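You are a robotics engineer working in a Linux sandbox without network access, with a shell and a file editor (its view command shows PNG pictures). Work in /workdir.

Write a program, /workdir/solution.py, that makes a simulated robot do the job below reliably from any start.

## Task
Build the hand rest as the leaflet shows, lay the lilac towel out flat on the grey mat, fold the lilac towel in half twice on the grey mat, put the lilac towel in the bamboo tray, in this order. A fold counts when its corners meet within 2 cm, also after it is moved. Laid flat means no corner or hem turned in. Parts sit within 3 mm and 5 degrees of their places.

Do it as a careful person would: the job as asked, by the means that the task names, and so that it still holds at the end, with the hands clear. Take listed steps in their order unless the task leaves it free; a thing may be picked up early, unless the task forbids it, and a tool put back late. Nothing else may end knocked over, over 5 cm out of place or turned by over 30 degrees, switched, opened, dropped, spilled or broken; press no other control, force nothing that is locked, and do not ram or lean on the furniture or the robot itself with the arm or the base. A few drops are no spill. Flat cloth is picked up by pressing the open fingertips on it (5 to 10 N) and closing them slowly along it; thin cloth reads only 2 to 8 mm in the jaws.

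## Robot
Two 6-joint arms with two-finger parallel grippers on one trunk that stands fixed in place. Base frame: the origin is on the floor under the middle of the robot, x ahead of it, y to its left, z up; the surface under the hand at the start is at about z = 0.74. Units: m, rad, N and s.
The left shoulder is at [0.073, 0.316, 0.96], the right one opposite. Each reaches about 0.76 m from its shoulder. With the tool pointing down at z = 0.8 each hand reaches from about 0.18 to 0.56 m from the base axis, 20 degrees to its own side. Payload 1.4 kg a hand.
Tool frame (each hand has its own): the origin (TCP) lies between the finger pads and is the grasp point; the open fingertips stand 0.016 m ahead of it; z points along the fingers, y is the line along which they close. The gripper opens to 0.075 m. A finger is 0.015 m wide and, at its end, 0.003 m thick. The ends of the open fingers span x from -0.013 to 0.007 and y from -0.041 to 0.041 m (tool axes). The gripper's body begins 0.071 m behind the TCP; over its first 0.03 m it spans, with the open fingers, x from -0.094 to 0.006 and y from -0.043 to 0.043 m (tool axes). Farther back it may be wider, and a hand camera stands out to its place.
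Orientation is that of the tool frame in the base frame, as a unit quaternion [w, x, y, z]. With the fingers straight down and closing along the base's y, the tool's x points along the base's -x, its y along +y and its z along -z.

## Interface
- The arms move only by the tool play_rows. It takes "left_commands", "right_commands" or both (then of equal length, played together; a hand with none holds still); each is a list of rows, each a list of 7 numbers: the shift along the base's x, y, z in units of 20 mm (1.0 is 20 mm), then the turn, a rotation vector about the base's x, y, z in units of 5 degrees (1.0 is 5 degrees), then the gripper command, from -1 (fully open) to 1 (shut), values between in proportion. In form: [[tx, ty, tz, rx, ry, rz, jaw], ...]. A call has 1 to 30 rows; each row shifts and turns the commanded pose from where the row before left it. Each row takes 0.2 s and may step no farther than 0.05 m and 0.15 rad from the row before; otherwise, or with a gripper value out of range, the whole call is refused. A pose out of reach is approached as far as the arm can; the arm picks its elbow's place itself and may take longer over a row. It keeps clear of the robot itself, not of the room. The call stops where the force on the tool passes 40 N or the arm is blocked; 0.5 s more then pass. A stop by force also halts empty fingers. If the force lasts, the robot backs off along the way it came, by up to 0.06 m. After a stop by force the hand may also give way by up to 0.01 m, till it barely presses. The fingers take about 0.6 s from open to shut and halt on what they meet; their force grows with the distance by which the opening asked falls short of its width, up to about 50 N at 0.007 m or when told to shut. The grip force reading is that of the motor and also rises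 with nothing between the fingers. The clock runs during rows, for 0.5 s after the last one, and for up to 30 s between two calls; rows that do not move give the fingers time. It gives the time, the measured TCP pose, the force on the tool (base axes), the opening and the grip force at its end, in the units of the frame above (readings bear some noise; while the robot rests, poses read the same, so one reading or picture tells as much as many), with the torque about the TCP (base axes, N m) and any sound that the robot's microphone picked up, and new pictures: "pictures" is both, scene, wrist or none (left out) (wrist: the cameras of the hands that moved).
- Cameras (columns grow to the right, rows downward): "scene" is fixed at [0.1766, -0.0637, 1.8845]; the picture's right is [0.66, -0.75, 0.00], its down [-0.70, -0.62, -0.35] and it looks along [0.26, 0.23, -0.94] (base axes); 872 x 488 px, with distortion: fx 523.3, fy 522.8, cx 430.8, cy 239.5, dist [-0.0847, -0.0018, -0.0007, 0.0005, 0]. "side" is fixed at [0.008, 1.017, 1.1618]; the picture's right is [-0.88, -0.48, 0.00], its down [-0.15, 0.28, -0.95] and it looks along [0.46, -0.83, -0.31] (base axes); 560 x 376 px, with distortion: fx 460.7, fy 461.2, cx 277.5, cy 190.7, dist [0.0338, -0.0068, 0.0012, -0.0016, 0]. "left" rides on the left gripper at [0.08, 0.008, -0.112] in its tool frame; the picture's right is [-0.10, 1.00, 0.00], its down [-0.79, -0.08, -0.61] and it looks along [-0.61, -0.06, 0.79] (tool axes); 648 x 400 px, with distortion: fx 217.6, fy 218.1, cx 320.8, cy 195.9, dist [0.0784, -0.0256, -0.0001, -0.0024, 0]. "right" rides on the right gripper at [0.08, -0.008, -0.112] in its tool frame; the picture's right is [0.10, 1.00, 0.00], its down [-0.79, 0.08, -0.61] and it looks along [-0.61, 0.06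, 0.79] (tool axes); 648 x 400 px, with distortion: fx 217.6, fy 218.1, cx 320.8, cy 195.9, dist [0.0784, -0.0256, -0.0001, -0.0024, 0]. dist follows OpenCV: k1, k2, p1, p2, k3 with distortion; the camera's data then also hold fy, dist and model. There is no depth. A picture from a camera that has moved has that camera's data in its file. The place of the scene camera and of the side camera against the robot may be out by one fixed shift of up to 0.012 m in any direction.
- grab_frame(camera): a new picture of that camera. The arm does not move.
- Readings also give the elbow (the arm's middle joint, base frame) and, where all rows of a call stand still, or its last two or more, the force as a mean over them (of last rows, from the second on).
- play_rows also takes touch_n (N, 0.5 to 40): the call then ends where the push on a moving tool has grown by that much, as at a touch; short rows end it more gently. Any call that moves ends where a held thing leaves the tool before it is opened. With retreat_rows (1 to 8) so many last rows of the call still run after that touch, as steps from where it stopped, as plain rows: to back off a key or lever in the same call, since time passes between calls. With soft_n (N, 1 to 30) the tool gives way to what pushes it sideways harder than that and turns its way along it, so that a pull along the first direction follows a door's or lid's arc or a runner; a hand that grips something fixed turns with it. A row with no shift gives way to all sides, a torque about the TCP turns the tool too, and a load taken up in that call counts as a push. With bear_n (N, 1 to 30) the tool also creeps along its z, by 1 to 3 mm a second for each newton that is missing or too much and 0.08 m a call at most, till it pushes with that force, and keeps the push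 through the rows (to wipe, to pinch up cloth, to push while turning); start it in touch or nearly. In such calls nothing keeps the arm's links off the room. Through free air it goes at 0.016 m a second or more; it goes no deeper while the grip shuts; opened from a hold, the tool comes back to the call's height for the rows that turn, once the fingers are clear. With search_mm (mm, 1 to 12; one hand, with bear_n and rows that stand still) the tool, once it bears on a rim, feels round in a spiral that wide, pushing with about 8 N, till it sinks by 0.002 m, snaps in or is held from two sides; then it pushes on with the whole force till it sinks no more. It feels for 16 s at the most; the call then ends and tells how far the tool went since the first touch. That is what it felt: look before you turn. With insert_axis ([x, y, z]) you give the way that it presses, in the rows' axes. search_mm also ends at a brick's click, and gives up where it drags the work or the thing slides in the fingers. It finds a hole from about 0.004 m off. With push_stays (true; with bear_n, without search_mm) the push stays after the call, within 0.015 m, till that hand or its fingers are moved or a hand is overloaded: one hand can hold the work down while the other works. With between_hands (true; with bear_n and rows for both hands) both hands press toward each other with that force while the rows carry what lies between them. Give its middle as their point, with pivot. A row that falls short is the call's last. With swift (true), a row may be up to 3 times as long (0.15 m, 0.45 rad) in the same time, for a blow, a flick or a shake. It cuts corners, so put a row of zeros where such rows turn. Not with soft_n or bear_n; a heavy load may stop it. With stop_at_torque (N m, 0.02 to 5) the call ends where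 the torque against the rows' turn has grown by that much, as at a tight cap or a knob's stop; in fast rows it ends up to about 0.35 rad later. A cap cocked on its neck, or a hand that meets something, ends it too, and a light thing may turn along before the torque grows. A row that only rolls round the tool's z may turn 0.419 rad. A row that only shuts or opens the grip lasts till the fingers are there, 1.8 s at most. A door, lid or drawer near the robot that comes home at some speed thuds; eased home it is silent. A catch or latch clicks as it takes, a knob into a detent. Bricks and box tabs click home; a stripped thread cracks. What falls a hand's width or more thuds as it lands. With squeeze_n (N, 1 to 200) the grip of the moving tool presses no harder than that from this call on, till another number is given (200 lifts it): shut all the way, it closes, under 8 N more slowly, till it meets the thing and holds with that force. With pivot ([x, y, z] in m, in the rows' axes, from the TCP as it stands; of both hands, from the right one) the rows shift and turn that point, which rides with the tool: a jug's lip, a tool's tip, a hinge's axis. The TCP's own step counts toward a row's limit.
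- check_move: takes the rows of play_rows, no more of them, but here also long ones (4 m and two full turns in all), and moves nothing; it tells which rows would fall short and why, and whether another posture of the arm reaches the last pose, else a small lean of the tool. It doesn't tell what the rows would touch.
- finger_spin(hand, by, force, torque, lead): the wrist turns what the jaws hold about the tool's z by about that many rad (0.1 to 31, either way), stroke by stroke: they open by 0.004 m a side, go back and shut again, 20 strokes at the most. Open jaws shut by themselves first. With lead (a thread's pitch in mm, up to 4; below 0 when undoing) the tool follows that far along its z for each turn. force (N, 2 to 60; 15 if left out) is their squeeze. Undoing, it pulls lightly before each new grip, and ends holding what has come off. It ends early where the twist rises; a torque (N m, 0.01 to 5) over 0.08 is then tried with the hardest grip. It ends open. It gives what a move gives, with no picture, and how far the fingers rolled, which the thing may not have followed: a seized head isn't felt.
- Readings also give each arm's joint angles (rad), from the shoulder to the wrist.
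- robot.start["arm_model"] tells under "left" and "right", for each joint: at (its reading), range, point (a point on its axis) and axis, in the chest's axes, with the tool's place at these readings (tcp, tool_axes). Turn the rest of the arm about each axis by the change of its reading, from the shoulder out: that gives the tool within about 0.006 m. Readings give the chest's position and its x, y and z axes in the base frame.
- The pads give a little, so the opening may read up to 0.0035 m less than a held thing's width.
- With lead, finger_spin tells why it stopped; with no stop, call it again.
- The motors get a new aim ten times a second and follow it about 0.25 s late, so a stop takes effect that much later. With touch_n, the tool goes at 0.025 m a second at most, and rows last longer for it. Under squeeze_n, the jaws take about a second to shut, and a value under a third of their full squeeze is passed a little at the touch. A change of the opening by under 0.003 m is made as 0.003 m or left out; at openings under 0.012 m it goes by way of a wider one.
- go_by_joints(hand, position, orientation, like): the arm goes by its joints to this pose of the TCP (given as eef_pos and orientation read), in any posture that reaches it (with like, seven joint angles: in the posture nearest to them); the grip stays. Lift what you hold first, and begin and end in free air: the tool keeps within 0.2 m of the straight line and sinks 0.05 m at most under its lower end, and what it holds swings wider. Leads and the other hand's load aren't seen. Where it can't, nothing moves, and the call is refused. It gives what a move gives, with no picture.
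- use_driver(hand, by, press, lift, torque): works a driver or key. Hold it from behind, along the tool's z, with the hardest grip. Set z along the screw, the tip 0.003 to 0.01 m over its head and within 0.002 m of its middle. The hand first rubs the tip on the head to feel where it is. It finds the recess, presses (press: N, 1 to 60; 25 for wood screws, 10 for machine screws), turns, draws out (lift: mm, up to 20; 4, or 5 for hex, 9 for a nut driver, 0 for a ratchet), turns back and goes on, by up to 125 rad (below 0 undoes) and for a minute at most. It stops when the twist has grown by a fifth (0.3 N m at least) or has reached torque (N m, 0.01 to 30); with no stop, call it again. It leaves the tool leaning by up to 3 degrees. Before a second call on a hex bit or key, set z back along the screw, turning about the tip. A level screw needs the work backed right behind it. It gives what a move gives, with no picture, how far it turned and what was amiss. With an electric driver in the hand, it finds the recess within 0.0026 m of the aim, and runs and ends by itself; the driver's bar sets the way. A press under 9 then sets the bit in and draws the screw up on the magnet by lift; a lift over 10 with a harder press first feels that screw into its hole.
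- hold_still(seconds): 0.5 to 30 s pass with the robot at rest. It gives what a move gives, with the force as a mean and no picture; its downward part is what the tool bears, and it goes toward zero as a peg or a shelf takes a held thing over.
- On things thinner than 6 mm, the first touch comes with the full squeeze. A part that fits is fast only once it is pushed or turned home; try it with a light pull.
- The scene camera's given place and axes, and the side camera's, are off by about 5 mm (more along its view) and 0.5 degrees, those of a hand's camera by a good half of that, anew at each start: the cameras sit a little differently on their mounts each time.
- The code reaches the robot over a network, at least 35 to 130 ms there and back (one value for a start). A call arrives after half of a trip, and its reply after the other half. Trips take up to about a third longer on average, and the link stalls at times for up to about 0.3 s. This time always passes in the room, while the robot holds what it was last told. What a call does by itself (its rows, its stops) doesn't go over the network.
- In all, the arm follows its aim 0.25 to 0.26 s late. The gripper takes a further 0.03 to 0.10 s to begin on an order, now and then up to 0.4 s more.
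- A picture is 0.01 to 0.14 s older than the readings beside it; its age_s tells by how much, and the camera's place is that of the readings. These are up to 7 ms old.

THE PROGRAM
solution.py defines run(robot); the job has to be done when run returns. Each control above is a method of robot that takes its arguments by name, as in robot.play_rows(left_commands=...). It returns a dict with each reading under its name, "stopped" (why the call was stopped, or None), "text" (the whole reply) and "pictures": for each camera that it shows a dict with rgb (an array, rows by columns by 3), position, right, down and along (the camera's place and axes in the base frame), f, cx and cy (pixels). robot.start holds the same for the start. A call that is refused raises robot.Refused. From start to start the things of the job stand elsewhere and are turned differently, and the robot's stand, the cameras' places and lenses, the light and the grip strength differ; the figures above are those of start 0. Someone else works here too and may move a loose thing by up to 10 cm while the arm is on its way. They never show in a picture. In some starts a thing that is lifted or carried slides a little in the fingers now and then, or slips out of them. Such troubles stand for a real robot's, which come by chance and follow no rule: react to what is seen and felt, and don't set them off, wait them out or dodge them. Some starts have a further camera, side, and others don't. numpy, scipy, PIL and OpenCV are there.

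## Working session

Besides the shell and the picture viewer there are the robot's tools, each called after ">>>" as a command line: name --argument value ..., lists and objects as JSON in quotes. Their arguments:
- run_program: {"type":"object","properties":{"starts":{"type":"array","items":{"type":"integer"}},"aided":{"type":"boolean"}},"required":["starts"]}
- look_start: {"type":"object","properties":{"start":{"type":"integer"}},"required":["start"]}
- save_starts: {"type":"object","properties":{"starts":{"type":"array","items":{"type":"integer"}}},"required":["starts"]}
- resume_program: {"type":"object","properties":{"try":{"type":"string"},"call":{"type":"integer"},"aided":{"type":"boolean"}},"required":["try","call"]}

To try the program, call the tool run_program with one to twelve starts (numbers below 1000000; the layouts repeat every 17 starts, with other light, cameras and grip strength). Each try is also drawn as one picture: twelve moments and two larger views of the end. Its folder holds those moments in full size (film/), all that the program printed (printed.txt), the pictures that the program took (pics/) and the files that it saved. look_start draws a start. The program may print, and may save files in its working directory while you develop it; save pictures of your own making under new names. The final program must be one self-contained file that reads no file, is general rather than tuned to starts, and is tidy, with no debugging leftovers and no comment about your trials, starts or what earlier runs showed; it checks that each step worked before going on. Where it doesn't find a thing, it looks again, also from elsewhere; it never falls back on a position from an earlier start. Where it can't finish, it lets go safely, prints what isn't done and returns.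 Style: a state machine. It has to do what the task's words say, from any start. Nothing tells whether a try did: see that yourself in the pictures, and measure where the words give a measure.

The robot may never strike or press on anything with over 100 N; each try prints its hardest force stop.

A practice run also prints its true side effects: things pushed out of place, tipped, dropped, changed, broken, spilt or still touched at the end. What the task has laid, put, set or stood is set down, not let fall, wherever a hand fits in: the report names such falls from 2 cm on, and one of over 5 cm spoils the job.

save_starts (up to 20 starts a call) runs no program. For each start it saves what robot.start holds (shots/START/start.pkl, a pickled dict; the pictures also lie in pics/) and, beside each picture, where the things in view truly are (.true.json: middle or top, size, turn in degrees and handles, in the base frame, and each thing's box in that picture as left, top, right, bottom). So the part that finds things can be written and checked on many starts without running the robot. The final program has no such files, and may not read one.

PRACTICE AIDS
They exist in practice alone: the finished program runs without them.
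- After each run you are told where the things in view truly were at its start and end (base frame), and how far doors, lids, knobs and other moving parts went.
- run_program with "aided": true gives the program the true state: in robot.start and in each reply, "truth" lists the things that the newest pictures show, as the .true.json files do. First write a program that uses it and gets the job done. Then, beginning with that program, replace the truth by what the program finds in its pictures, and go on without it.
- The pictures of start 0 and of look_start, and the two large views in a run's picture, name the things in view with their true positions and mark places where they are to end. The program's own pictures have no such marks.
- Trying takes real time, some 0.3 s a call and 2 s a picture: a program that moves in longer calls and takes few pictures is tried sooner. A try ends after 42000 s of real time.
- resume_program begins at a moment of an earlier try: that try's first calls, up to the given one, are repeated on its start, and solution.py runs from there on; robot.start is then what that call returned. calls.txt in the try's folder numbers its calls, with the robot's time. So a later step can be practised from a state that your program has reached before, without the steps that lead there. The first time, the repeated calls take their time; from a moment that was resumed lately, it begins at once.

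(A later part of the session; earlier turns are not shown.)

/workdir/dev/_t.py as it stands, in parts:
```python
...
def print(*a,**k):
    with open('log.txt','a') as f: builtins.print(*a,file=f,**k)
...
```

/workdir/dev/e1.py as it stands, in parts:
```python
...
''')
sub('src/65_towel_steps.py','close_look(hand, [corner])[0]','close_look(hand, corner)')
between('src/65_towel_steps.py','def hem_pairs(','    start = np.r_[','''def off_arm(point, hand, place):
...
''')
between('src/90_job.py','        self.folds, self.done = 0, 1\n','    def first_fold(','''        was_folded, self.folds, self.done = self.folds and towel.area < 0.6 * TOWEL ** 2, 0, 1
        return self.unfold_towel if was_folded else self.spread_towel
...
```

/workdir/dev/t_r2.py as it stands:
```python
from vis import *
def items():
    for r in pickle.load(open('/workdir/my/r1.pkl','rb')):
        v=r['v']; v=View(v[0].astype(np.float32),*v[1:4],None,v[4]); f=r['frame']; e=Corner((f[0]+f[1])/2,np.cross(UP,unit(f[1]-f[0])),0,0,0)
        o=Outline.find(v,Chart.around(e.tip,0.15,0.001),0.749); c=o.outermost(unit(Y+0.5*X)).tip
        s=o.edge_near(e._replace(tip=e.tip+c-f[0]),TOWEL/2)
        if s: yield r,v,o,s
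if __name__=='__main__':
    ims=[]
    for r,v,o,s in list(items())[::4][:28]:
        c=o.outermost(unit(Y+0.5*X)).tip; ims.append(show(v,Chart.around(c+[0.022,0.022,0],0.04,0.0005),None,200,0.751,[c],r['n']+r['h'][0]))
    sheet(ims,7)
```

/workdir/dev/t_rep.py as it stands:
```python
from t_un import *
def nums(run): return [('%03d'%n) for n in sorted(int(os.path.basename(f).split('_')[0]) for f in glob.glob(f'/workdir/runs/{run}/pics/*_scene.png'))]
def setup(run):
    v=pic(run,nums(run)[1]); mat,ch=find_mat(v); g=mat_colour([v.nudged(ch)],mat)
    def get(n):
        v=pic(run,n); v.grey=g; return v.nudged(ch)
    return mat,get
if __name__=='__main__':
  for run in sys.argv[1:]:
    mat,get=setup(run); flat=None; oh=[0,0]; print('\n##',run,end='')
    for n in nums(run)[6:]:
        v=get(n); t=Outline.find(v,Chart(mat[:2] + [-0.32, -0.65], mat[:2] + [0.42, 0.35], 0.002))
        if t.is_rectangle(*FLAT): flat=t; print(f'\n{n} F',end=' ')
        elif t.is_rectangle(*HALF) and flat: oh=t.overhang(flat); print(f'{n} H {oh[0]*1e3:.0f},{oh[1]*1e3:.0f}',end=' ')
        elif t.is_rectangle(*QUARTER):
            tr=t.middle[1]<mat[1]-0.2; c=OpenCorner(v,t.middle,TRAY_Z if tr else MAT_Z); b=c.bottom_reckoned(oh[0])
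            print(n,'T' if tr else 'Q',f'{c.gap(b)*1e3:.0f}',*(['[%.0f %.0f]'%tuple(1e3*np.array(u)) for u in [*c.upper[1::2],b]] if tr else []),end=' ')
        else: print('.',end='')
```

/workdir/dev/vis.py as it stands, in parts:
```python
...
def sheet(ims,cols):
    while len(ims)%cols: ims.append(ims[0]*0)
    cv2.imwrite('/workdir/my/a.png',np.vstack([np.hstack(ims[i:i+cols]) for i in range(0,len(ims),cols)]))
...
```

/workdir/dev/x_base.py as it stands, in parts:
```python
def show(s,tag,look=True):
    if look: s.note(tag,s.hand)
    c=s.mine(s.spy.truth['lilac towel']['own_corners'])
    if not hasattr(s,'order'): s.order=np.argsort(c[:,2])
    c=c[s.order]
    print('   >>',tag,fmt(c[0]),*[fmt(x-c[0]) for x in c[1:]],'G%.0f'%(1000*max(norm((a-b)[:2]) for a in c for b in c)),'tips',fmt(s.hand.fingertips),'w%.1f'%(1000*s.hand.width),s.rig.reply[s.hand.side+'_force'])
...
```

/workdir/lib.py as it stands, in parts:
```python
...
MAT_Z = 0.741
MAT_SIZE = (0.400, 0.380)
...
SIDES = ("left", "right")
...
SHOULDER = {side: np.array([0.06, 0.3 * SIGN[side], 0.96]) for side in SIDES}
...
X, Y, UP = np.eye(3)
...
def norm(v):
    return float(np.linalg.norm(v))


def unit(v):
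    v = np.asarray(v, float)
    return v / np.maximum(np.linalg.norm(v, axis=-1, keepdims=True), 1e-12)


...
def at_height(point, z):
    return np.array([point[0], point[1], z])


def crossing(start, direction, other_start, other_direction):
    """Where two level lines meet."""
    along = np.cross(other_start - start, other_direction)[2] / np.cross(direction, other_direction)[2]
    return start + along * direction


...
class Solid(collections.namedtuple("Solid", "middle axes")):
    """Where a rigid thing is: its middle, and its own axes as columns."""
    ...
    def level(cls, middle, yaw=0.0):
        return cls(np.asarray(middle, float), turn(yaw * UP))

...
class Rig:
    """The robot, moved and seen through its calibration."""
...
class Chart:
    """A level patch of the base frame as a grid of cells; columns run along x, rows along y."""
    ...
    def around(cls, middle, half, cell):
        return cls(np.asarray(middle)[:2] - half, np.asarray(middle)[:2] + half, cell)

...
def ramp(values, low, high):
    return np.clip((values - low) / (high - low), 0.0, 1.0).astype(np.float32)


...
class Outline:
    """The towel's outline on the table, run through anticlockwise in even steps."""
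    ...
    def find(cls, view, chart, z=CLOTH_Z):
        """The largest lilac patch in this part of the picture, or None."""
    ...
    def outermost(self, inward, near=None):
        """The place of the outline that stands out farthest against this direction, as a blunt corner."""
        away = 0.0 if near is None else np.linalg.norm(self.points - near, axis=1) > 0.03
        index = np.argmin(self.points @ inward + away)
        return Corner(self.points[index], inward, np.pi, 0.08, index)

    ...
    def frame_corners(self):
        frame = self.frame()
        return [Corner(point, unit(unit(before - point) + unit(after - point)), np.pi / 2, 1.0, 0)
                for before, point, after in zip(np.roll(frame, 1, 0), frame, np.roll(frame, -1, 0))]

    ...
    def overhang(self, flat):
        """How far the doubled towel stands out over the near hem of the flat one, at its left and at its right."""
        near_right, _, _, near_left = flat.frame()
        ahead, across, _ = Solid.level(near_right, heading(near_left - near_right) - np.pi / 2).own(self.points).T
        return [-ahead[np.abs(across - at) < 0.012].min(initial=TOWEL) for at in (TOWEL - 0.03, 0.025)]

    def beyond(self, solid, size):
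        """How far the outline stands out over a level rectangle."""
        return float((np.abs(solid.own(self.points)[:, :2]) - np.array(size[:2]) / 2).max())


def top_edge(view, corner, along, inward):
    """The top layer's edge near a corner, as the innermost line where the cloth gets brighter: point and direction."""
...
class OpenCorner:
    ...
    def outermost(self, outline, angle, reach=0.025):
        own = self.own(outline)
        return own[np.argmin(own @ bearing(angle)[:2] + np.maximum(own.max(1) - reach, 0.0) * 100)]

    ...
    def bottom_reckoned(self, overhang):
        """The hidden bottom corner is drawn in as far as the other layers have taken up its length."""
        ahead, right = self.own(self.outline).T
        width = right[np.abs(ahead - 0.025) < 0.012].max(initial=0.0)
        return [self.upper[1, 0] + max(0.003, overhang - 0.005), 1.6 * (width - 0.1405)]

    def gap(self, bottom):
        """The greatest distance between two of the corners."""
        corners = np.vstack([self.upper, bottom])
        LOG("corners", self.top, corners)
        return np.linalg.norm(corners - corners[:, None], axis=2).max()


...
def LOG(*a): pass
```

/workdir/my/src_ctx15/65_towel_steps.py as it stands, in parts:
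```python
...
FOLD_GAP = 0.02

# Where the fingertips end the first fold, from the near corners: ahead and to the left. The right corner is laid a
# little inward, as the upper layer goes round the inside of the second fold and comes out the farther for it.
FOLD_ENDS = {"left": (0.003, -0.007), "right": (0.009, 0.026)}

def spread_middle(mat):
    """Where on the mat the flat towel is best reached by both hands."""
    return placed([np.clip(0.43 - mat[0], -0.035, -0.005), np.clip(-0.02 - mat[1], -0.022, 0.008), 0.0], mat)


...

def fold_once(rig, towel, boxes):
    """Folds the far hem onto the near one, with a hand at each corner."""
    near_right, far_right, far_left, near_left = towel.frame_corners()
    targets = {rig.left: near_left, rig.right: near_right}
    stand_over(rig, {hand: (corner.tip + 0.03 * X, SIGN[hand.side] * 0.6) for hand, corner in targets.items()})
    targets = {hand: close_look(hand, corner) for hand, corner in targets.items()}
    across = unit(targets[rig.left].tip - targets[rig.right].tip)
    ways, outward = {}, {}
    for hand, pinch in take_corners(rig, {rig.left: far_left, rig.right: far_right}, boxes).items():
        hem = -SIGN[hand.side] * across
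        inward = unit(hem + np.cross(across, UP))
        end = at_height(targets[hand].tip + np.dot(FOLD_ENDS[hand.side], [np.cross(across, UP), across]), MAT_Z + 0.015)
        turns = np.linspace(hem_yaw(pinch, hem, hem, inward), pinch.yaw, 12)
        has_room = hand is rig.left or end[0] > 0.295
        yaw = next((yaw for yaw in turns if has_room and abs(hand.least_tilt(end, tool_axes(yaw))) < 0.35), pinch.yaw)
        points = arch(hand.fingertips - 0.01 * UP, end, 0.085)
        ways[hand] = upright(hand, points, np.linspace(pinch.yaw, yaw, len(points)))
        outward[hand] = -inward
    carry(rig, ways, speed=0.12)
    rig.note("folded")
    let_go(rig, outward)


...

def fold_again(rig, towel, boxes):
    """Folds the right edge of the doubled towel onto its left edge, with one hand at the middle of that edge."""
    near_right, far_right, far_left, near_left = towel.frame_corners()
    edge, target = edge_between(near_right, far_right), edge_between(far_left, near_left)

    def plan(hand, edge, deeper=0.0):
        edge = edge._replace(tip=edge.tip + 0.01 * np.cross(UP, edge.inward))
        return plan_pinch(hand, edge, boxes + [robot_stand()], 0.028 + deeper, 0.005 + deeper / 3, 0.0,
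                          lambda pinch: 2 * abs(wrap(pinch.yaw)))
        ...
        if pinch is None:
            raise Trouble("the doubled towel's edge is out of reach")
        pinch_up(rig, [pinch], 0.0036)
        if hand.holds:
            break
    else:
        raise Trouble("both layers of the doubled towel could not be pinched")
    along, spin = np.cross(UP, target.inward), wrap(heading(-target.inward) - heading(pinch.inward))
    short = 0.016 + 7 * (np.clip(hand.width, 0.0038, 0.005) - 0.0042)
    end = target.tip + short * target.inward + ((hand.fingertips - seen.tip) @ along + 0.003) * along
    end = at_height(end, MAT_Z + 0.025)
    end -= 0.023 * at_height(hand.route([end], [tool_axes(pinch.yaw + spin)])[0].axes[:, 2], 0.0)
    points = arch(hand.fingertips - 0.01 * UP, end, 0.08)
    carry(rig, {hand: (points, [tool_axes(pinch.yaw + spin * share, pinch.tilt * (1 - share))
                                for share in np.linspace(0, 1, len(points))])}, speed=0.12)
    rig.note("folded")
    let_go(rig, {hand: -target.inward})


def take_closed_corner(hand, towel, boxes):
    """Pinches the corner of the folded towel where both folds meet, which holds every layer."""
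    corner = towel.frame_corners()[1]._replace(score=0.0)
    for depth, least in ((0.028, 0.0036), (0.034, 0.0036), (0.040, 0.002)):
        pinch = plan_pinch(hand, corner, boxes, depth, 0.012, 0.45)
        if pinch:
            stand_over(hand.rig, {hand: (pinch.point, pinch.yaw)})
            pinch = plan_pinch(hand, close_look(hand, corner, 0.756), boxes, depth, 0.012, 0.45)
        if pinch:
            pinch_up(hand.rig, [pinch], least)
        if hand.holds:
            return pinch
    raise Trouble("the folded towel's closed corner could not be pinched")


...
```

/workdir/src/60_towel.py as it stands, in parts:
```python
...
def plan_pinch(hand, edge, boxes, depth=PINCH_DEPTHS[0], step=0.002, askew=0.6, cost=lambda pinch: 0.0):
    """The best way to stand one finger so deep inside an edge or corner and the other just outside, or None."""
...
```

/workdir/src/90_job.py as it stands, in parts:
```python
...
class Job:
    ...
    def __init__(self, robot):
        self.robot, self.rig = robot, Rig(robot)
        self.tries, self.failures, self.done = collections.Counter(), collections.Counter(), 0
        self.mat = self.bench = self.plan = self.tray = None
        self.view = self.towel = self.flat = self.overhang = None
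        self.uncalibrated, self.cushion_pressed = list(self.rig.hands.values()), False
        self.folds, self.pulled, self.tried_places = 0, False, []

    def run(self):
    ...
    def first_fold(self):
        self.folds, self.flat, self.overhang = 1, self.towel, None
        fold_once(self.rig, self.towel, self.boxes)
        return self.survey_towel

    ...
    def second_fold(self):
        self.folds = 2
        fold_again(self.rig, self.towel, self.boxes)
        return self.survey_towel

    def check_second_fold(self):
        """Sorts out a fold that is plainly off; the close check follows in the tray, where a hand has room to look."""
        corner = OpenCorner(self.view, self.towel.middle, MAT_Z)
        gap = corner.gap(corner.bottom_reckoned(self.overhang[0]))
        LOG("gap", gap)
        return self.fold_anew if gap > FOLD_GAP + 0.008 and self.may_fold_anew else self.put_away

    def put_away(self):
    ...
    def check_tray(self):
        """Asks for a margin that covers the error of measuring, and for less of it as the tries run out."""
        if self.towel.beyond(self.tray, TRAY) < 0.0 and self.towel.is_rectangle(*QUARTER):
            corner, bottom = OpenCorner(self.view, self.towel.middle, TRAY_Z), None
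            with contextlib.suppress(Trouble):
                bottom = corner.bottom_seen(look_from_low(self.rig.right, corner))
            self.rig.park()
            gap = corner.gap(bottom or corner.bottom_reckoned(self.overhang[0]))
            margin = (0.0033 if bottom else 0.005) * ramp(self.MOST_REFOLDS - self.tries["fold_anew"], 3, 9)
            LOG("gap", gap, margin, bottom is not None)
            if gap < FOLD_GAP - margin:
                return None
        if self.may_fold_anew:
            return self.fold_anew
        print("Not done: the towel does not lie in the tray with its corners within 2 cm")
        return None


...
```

View /workdir/my/a.png

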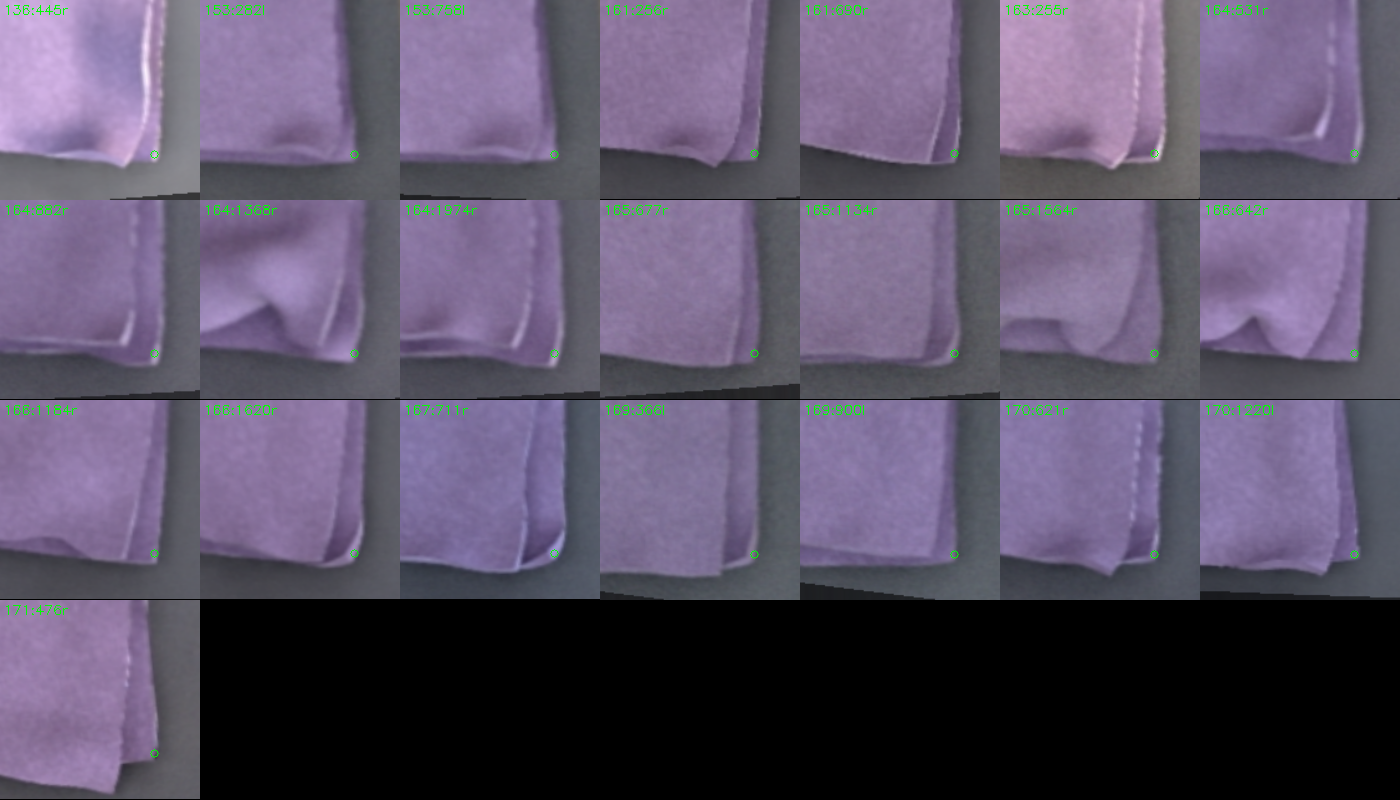

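```bash
cd /workdir/dev; cat > t_r3.py <<'EOF'
from t_r2 import *
def laid(v,o,e):
    inward,ahead=e.inward,np.cross(e.inward,UP)
    lower=o.outermost(unit(inward+0.5*ahead)).tip
    p,d=top_edge(v,at_height(lower,0.755)-0.008*inward,ahead,inward)
    q,g=top_edge(v,p-0.015*ahead,inward,ahead)
    return lower,p,d,crossing(p,d,q,g)
ims=[]; A=[]
for k,(r,v,o,s) in enumerate(items()):
    c,p,d,t=laid(v,o,s); ahead=np.cross(s.inward,UP); R=1e3*(t-c)@s.inward; Ra=1e3*(t-c)@ahead; R3=1e3*(p+0.04*d-s.tip)@s.inward
    if r['n'][:3]<'160': print(r['n'],'%.0f %.0f %.0f'%(Ra,R,R3),end='; ')
    if k%3==1: ims.append(show(v,Chart.around(c+[0.022,0.022,0],0.04,0.0005),None,170,0.755,[t,p+0.04*d],r['n']+r['h'][0]+' %.0f %.0f'%(Ra,R)))
    A.append([int(r['n'][:3]),r['h']=='left',Ra,R,R3,*(1e3*np.r_[r['T'][0],r['T'][1][-1]*[1,-1],r['T'][2]] if 'T' in r else [np.nan]*5),1e3*r['Q'][0] if 'Q' in r else np.nan])
sheet(ims[:32],8); A=np.array(A); np.save('/workdir/my/r3.npy',A); ok=np.isfinite(A[:,5])
print(); print('h Ra R R3 G Da D b0 b1 Q'); print(np.corrcoef(A[ok,1:10].T)[:4].round(2))
for n in np.unique(A[:,0]): k=A[:,0]==n; print(int(n),k.sum(),np.nanmedian(A[k,1:],0).round(0),np.nanstd(A[k,2:5],0).round(0))
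EOF
python3 t_r3.py 2>/dev/null
```

```text
136:445 10 29 34; 136:558 2 11 2; 136:681 19 31 37; 151:418 4 10 8; 153:282 17 4 1; 153:399 11 5 4; 153:514 15 9 10; 153:651 8 7 7; 153:758 16 4 1; 
h Ra R R3 G Da D b0 b1 Q
[[ 1.   -0.25 -0.12 -0.16 -0.06 -0.23  0.07  0.03 -0.  ]
 [-0.25  1.   -0.12  0.09  0.14  0.19  0.33  0.18 -0.17]
 [-0.12 -0.12  1.    0.88  0.02 -0.09 -0.17  0.02  0.28]
 [-0.16  0.09  0.88  1.    0.06 -0.   -0.04  0.14  0.2 ]]
136 3 [ 0. 10. 29. 34. 19.  7. 17.  6. -3. 16.] [ 7.  9. 16.]
151 1 [ 1.  4. 10.  8. 14.  5. 13.  8.  1. 19.] [0. 0. 0.]
153 5 [ 1. 15.  5.  4. 19.  5. 18.  6. -6. 26.] [3. 2. 3.]
160 3 [ 0. 13. 19. 12. 14.  7.  7. 11.  3. 20.] [5. 4. 0.]
161 6 [ 0. 12.  9.  7. 17.  7. 15.  5. -2. 22.] [5. 2. 2.]
162 2 [ 0.  8. 12.  9. 13.  4. 12.  6. -4. 21.] [3. 1. 1.]
163 2 [ 0. 12. 10. 10. 16.  7.  9.  6.  7. 20.] [0. 3. 1.]
164 16 [ 0. 16.  7.  8. 23. 16. 19.  6. -9. 26.] [8. 5. 4.]
165 11 [  0.   6.   9.   7.  21.  10.  17.   4. -10.  25.] [9. 5. 3.]
166 12 [ 0. 13. 12.  8. 19. 10. 16.  6. -3. 29.] [9. 4. 4.]
167 4 [ 0.  1. 17. 12. 20.  9. 11.  6.  6. 19.] [8. 2. 2.]
168 3 [ 1.  8.  9. 10. 23.  9. 18.  9.  7. 23.] [7. 6. 4.]
169 5 [ 1. -3. 13. 13. 18. -6. 12. -6.  1. 24.] [6. 4. 4.]
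170 10 [ 0. 13.  8.  8. 20.  7. 18. 10. -3. 21.] [3. 8. 9.]
171 5 [ 0. 13. 11.  8. 21. -2. 18. -2. -0. 26.] [12.  7.  2.]
```

View /workdir/my/a.png

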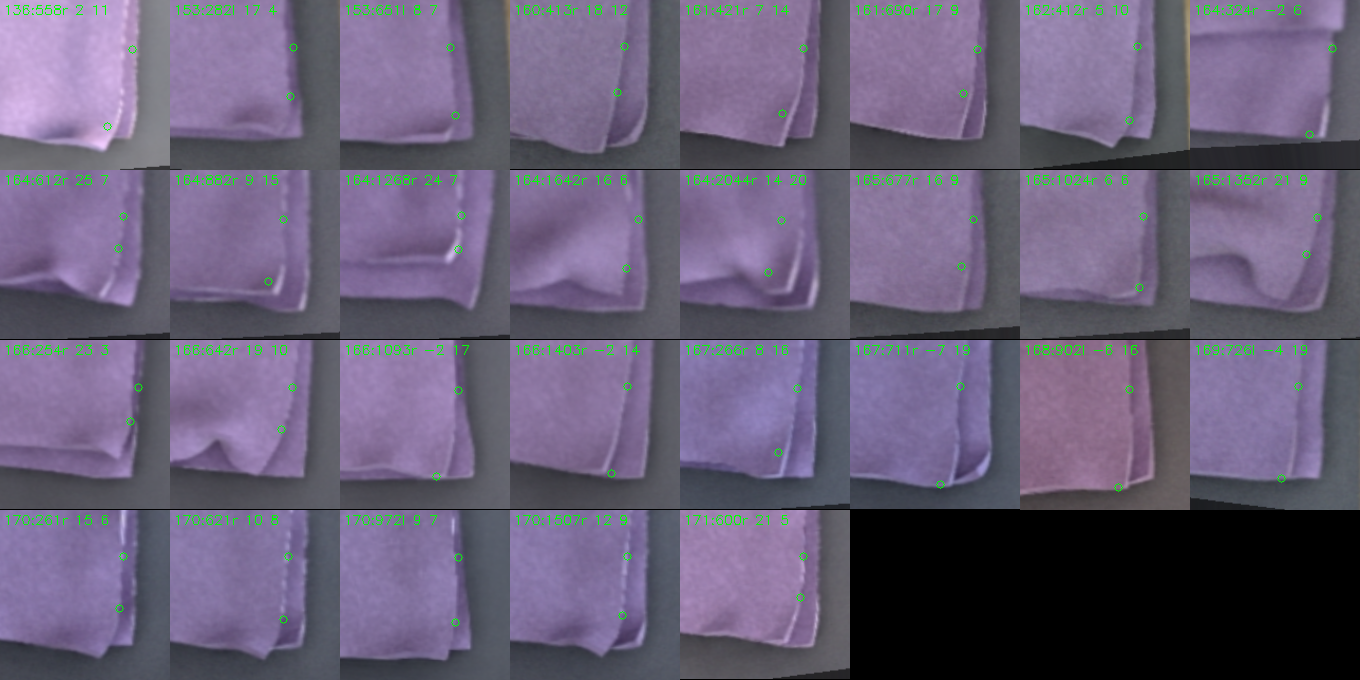

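```bash
cd /workdir; python3 - <<'EOF'
p='src/65_towel_steps.py'; t=open(p).read()
a=t.index('# Where the fingertips end the first fold'); b=t.index('def spread_middle')
t=t[:a]+'''# Where the fingertips end the folds, ahead and to the left of what they fold onto: the near left corner, the near
# right corner and then the left edge. The right corner is laid a little inward, as the upper layer goes round the
# inside of the second fold and comes out the farther for it.
FOLD_AIMS = np.array([[0.004, -0.005], [0.007, 0.029], [0.004, -0.016]])


'''+t[b:]
t=t.replace('def fold_once(rig, towel, boxes):','def fold_once(rig, towel, boxes, aims):')
t=t.replace('''        end = at_height(targets[hand].tip + np.dot(FOLD_ENDS[hand.side], [np.cross(across, UP), across]), MAT_Z + 0.015)
''','''        aim = aims[SIDES.index(hand.side)] @ [np.cross(across, UP), across]
        end = at_height(targets[hand].tip + aim, MAT_Z + 0.015)
''')
t=t.replace('def fold_again(rig, towel, boxes):','def fold_again(rig, towel, boxes, aim):')
t=t.replace('''    short = 0.016 + 7 * (np.clip(hand.width, 0.0038, 0.005) - 0.0042)
    end = target.tip + short * target.inward + ((hand.fingertips - seen.tip) @ along + 0.003) * along
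''','''    short = 7 * (np.clip(hand.width, 0.0038, 0.005) - 0.0042) - aim[1]
    end = target.tip + short * target.inward + ((hand.fingertips - seen.tip) @ along + aim[0]) * along
''')
t=t.replace('''def take_closed_corner(''','''def better_aims(aims, overhang, outermost, bottom):
    """The aims for the next try, moved a little against where the layers' corners have come to lie this time."""
    misses = np.array([[overhang - 0.009, -outermost[1] / 2 - 0.005],
                       [0.005 - outermost[0], -outermost[1] - 0.011],
                       [bottom[0] - 0.003, -bottom[1]]])
    return np.clip(aims + np.clip(misses / 4, -0.003, 0.003), FOLD_AIMS - 0.008, FOLD_AIMS + 0.008)


def take_closed_corner(''')
open(p,'w').write(t)
p='src/90_job.py'; t=open(p).read()
t=t.replace('''        self.folds, self.pulled, self.tried_places = 0, False, []
''','''        self.folds, self.aims, self.pulled, self.tried_places = 0, FOLD_AIMS, False, []
''')
t=t.replace('fold_once(self.rig, self.towel, self.boxes)','fold_once(self.rig, self.towel, self.boxes, self.aims[:2])')
t=t.replace('fold_again(self.rig, self.towel, self.boxes)','fold_again(self.rig, self.towel, self.boxes, self.aims[2])')
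t=t.replace('''        gap = corner.gap(corner.bottom_reckoned(self.overhang[0]))
        LOG("gap", gap)
        return self.fold_anew if gap > FOLD_GAP + 0.008 and self.may_fold_anew else self.put_away
''','''        bottom = corner.bottom_reckoned(self.overhang[0])
        LOG("gap", corner.gap(bottom))
        if corner.gap(bottom) < FOLD_GAP + 0.008 or not self.may_fold_anew:
            return self.put_away
        self.aims = (self.aims + better_aims(self.aims, self.overhang[0], corner.upper[-1], bottom)) / 2
        LOG("aims", self.aims - FOLD_AIMS)
        return self.fold_anew
''')
t=t.replace('''            gap = corner.gap(bottom or corner.bottom_reckoned(self.overhang[0]))
            margin = (0.0033 if bottom else 0.005) * ramp(self.MOST_REFOLDS - self.tries["fold_anew"], 3, 9)
            LOG("gap", gap, margin, bottom is not None)
            if gap < FOLD_GAP - margin:
                return None
''','''            margin = (0.0033 if bottom else 0.005) * ramp(self.MOST_REFOLDS - self.tries["fold_anew"], 3, 9)
            bottom = bottom or corner.bottom_reckoned(self.overhang[0])
            LOG("gap", corner.gap(bottom), margin)
            if corner.gap(bottom) < FOLD_GAP - margin:
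                return None
            self.aims = better_aims(self.aims, self.overhang[0], corner.upper[-1], bottom)
            LOG("aims", self.aims - FOLD_AIMS)
''')
open(p,'w').write(t)
EOF
./build.sh; python3 dev/lint.py; cd dev; cat > t_15.py <<'EOF'
from t_rep import *
class R: start={}
rig=Rig(R); mat,get=setup('094_start168'); print(mat,spread_middle(mat))
for n in ('312','368','460','536','565','652','793','882'):
    t=Outline.find(get(n),Chart(mat[:2] + [-0.32, -0.65], mat[:2] + [0.42, 0.35], 0.002)); c=t.frame_corners(); o=''
    for h,k in ((rig.right,1),(rig.left,2)):
        p=plan_pinch(h,c[k],[]); o+=f' {h.side} {c[k].tip[:2]} {norm((c[k].tip-SHOULDER[h.side])[:2]):.3f} '+(f'{p.tilt:.2f} c{p.cost:.2f}' if p else 'None')
    print(n,t.middle[:2],o,'beyond %.3f'%t.beyond(Solid.level(mat[:3],mat[3]),MAT_SIZE))
EOF
python3 t_15.py; cat ../runs/094_start168/printed.txt | uniq -c
```

```text
2483 solution.py
undefined set()
[ 0.518  0.154  0.741 -0.   ] [0.483 0.132 0.741]
312 [0.502 0.142]  right [0.658 0.   ] 0.669 None left [0.641 0.298] 0.581 0.65 c0.68 beyond -0.024
368 [0.5   0.129]  right [ 0.65 -0.02] 0.653 None left [0.645 0.276] 0.586 0.65 c0.68 beyond -0.016
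460 [0.493 0.128]  right [ 0.644 -0.022] 0.646 0.65 c1.22 left [0.642 0.277] 0.582 0.65 c0.69 beyond -0.014
536 [0.489 0.151]  right [0.656 0.019] 0.676 None left [0.62  0.308] 0.560 0.50 c0.53 beyond -0.005
565 [0.486 0.154]  right [0.652 0.017] 0.672 None left [0.614 0.307] 0.554 0.50 c0.53 beyond -0.006
652 [0.485 0.121]  right [ 0.625 -0.03 ] 0.626 0.65 c0.66 left [0.639 0.263] 0.580 0.65 c0.69 beyond -0.006
793 [0.499 0.14 ]  right [0.654 0.   ] 0.665 None left [0.638 0.295] 0.578 0.60 c0.63 beyond -0.022
882 [0.494 0.133]  right [ 0.649 -0.017] 0.653 None left [0.636 0.281] 0.576 0.60 c0.63 beyond -0.018
      1 unfold towel: the towel could not be pinched
      3 first fold: a corner of the towel could not be pinched
      1 unfold towel: the towel could not be pinched
      6 first fold: a corner of the towel could not be pinched
```

```bash
cd /workdir && ls && wc -l src/* solution.py && cat dev/t_15.py && grep -n "def plan_pinch" -A70 src/60_towel.py
```

```text
__pycache__
b.sh
build.sh
dev
lib.py
log.txt
my
pics
runs
shots
solution.py
src
src_ctx5a
start0
    51 src/00_head.py
   158 src/10_geom.py
   137 src/20_camera.py
   263 src/30_rig.py
   174 src/40_calib.py
   284 src/45_parts_sight.py
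   233 src/50_towel_sight.py
   186 src/55_transfer.py
   285 src/57_assembly.py
   210 src/60_towel.py
   264 src/65_towel_steps.py
   257 src/90_job.py
  2483 solution.py
  4985 total
from t_rep import *
class R: start={}
rig=Rig(R); mat,get=setup('094_start168'); print(mat,spread_middle(mat))
for n in ('312','368','460','536','565','652','793','882'):
    t=Outline.find(get(n),Chart(mat[:2] + [-0.32, -0.65], mat[:2] + [0.42, 0.35], 0.002)); c=t.frame_corners(); o=''
    for h,k in ((rig.right,1),(rig.left,2)):
        p=plan_pinch(h,c[k],[]); o+=f' {h.side} {c[k].tip[:2]} {norm((c[k].tip-SHOULDER[h.side])[:2]):.3f} '+(f'{p.tilt:.2f} c{p.cost:.2f}' if p else 'None')
    print(n,t.middle[:2],o,'beyond %.3f'%t.beyond(Solid.level(mat[:3],mat[3]),MAT_SIZE))
36:def plan_pinch(hand, edge, boxes, depth=PINCH_DEPTHS[0], step=0.002, askew=0.6, cost=lambda pinch: 0.0):
37-    """The best way to stand one finger so deep inside an edge or corner and the other just outside, or None."""
38-    point, width = at_height(edge.tip + depth * edge.inward, MAT_Z + step), depth + 0.008 + step / 2
39-    radial, pinches = azimuth(hand.side, point), []
40-    for half, off in itertools.product((-1, 1), np.linspace(-askew, askew, 1 + 2 * round(askew / 0.075))):
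41-        inward = turn(off * UP) @ edge.inward
42-        roll = wrap(heading(inward) + half * np.pi / 2 - radial)
43-        for tilt in np.arange(0, 0.7, 0.05) if abs(roll) < 1.95 else []:
44-            awkward = tilt + 1.5 * abs(off) + 0.05 * abs(roll)
45-            pinch = Pinch(awkward, hand, point, inward, width, step, radial + roll, tilt)
46-            if is_reached(pinch):
47-                if is_clear(pinch, boxes):
48-                    pinches.append(pinch._replace(cost=pinch.cost + cost(pinch)))
49-                break
50-    return min(pinches, key=lambda pinch: pinch.cost, default=None)
51-
52-
53-def stand_over(rig, places, height=0.1):
54-    """Takes each open hand to where its camera looks down on a point, with the given yaw."""
55-    routes = {}
56-    for hand, (point, yaw) in places.items():
57-        hand.opening = OPEN
58-        tips = at_height(point, MAT_Z + height)
59-        tips -= 0.1 * np.clip(hand.least_tilt(tips, tool_axes(yaw)), 0.0, 0.6) * bearing(azimuth(hand.side, tips))
60-        pose = hand.route([tips], [tool_axes(yaw)])[0]
61-        is_near = norm((hand.fingertips - point)[:2]) < 0.33 and hand.position[2] < TRAVEL_Z + 0.02
62-        routes[hand.side] = [pose] if is_near else hand.way_to(*pose)
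63-    if rig.follow(routes):
64-        raise Trouble("a hand did not get over the towel")
65-
66-
67-def closing_rows(pinch):
68-    """Rows that slide the outer fingertip along the table up to the inner one, ever more slowly."""
69-    openings = shut_to(pinch) + (min(pinch.width, pinch.hand.width) - shut_to(pinch)) * np.linspace(1, 0, 11) ** 1.4
70-    poses = [pinch.hand.read_for(*pinch_pose(pinch, opening)) for opening in openings]
71-    return [row_for(after[0] - before[0], turn_between(before[1], after[1]), opening)
72-            for before, after, opening in zip(poses, poses[1:], openings[1:])]
73-
74-
75-def pinch_up(rig, pinches, least=0.001, squeeze=200):
76-    """Presses the inner fingertips on the cloth, slides the outer ones slowly up to them, grips and lifts a little.
77-
78-    Jaws that read less than the least have not got enough cloth, and open again."""
79-    for pinch in pinches:
80-        pinch.hand.opening = pinch.width
81-    if rig.follow({p.hand.side: [pinch_pose(p, p.width, 0.045), pinch_pose(p, p.width, 0.02)] for p in pinches}):
82-        raise Trouble("a hand did not get down to the towel")
83-    for pinch in pinches:
84-        pinch.hand.move(*pinch_pose(pinch, pinch.width, MAT_Z + pinch.step - 0.014 - pinch.point[2]), touch_n=4)
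85-    LOG("touch", *[p.hand.fingertips for p in pinches])
86-    rig.play({p.hand.side: [row_for(0 * X, 0 * X, p.width)] * 2 for p in pinches}, bear_n=PRESS, squeeze_n=squeeze)
87-    LOG("bear", *[p.hand.fingertips for p in pinches])
88-    for _ in range(3):
89-        stopped = rig.play({p.hand.side: closing_rows(p) for p in pinches}, bear_n=PRESS)
90-        if "left the tool" not in (stopped or "") or min(p.hand.width for p in pinches) < 0.016:
91-            break
92-    for pinch in pinches:
93-        pinch.hand.opening = 0.0
94-    rig.play({p.hand.side: [row_for(0 * X, 0 * X, 0.0)] * 2 for p in pinches})
95-    LOG("shut", *[p.hand.fingertips for p in pinches])
96-    rig.follow({p.hand.side: [p.hand.pose.raised(0.015)] for p in pinches}, speed=0.05)
97-    rig.note("pinched")
98-    for pinch in pinches:
99-        if pinch.hand.width < least:
100-            pinch.hand.move(*pinch.hand.pose.raised(-0.01))
101-            let_go(rig, {pinch.hand: -pinch.inward})
102-
103-
104-def carry(rig, ways, speed=0.15):
105-    """Moves the fingertips of each hand through its points, with its orientations there, and checks the hold.
106-
```

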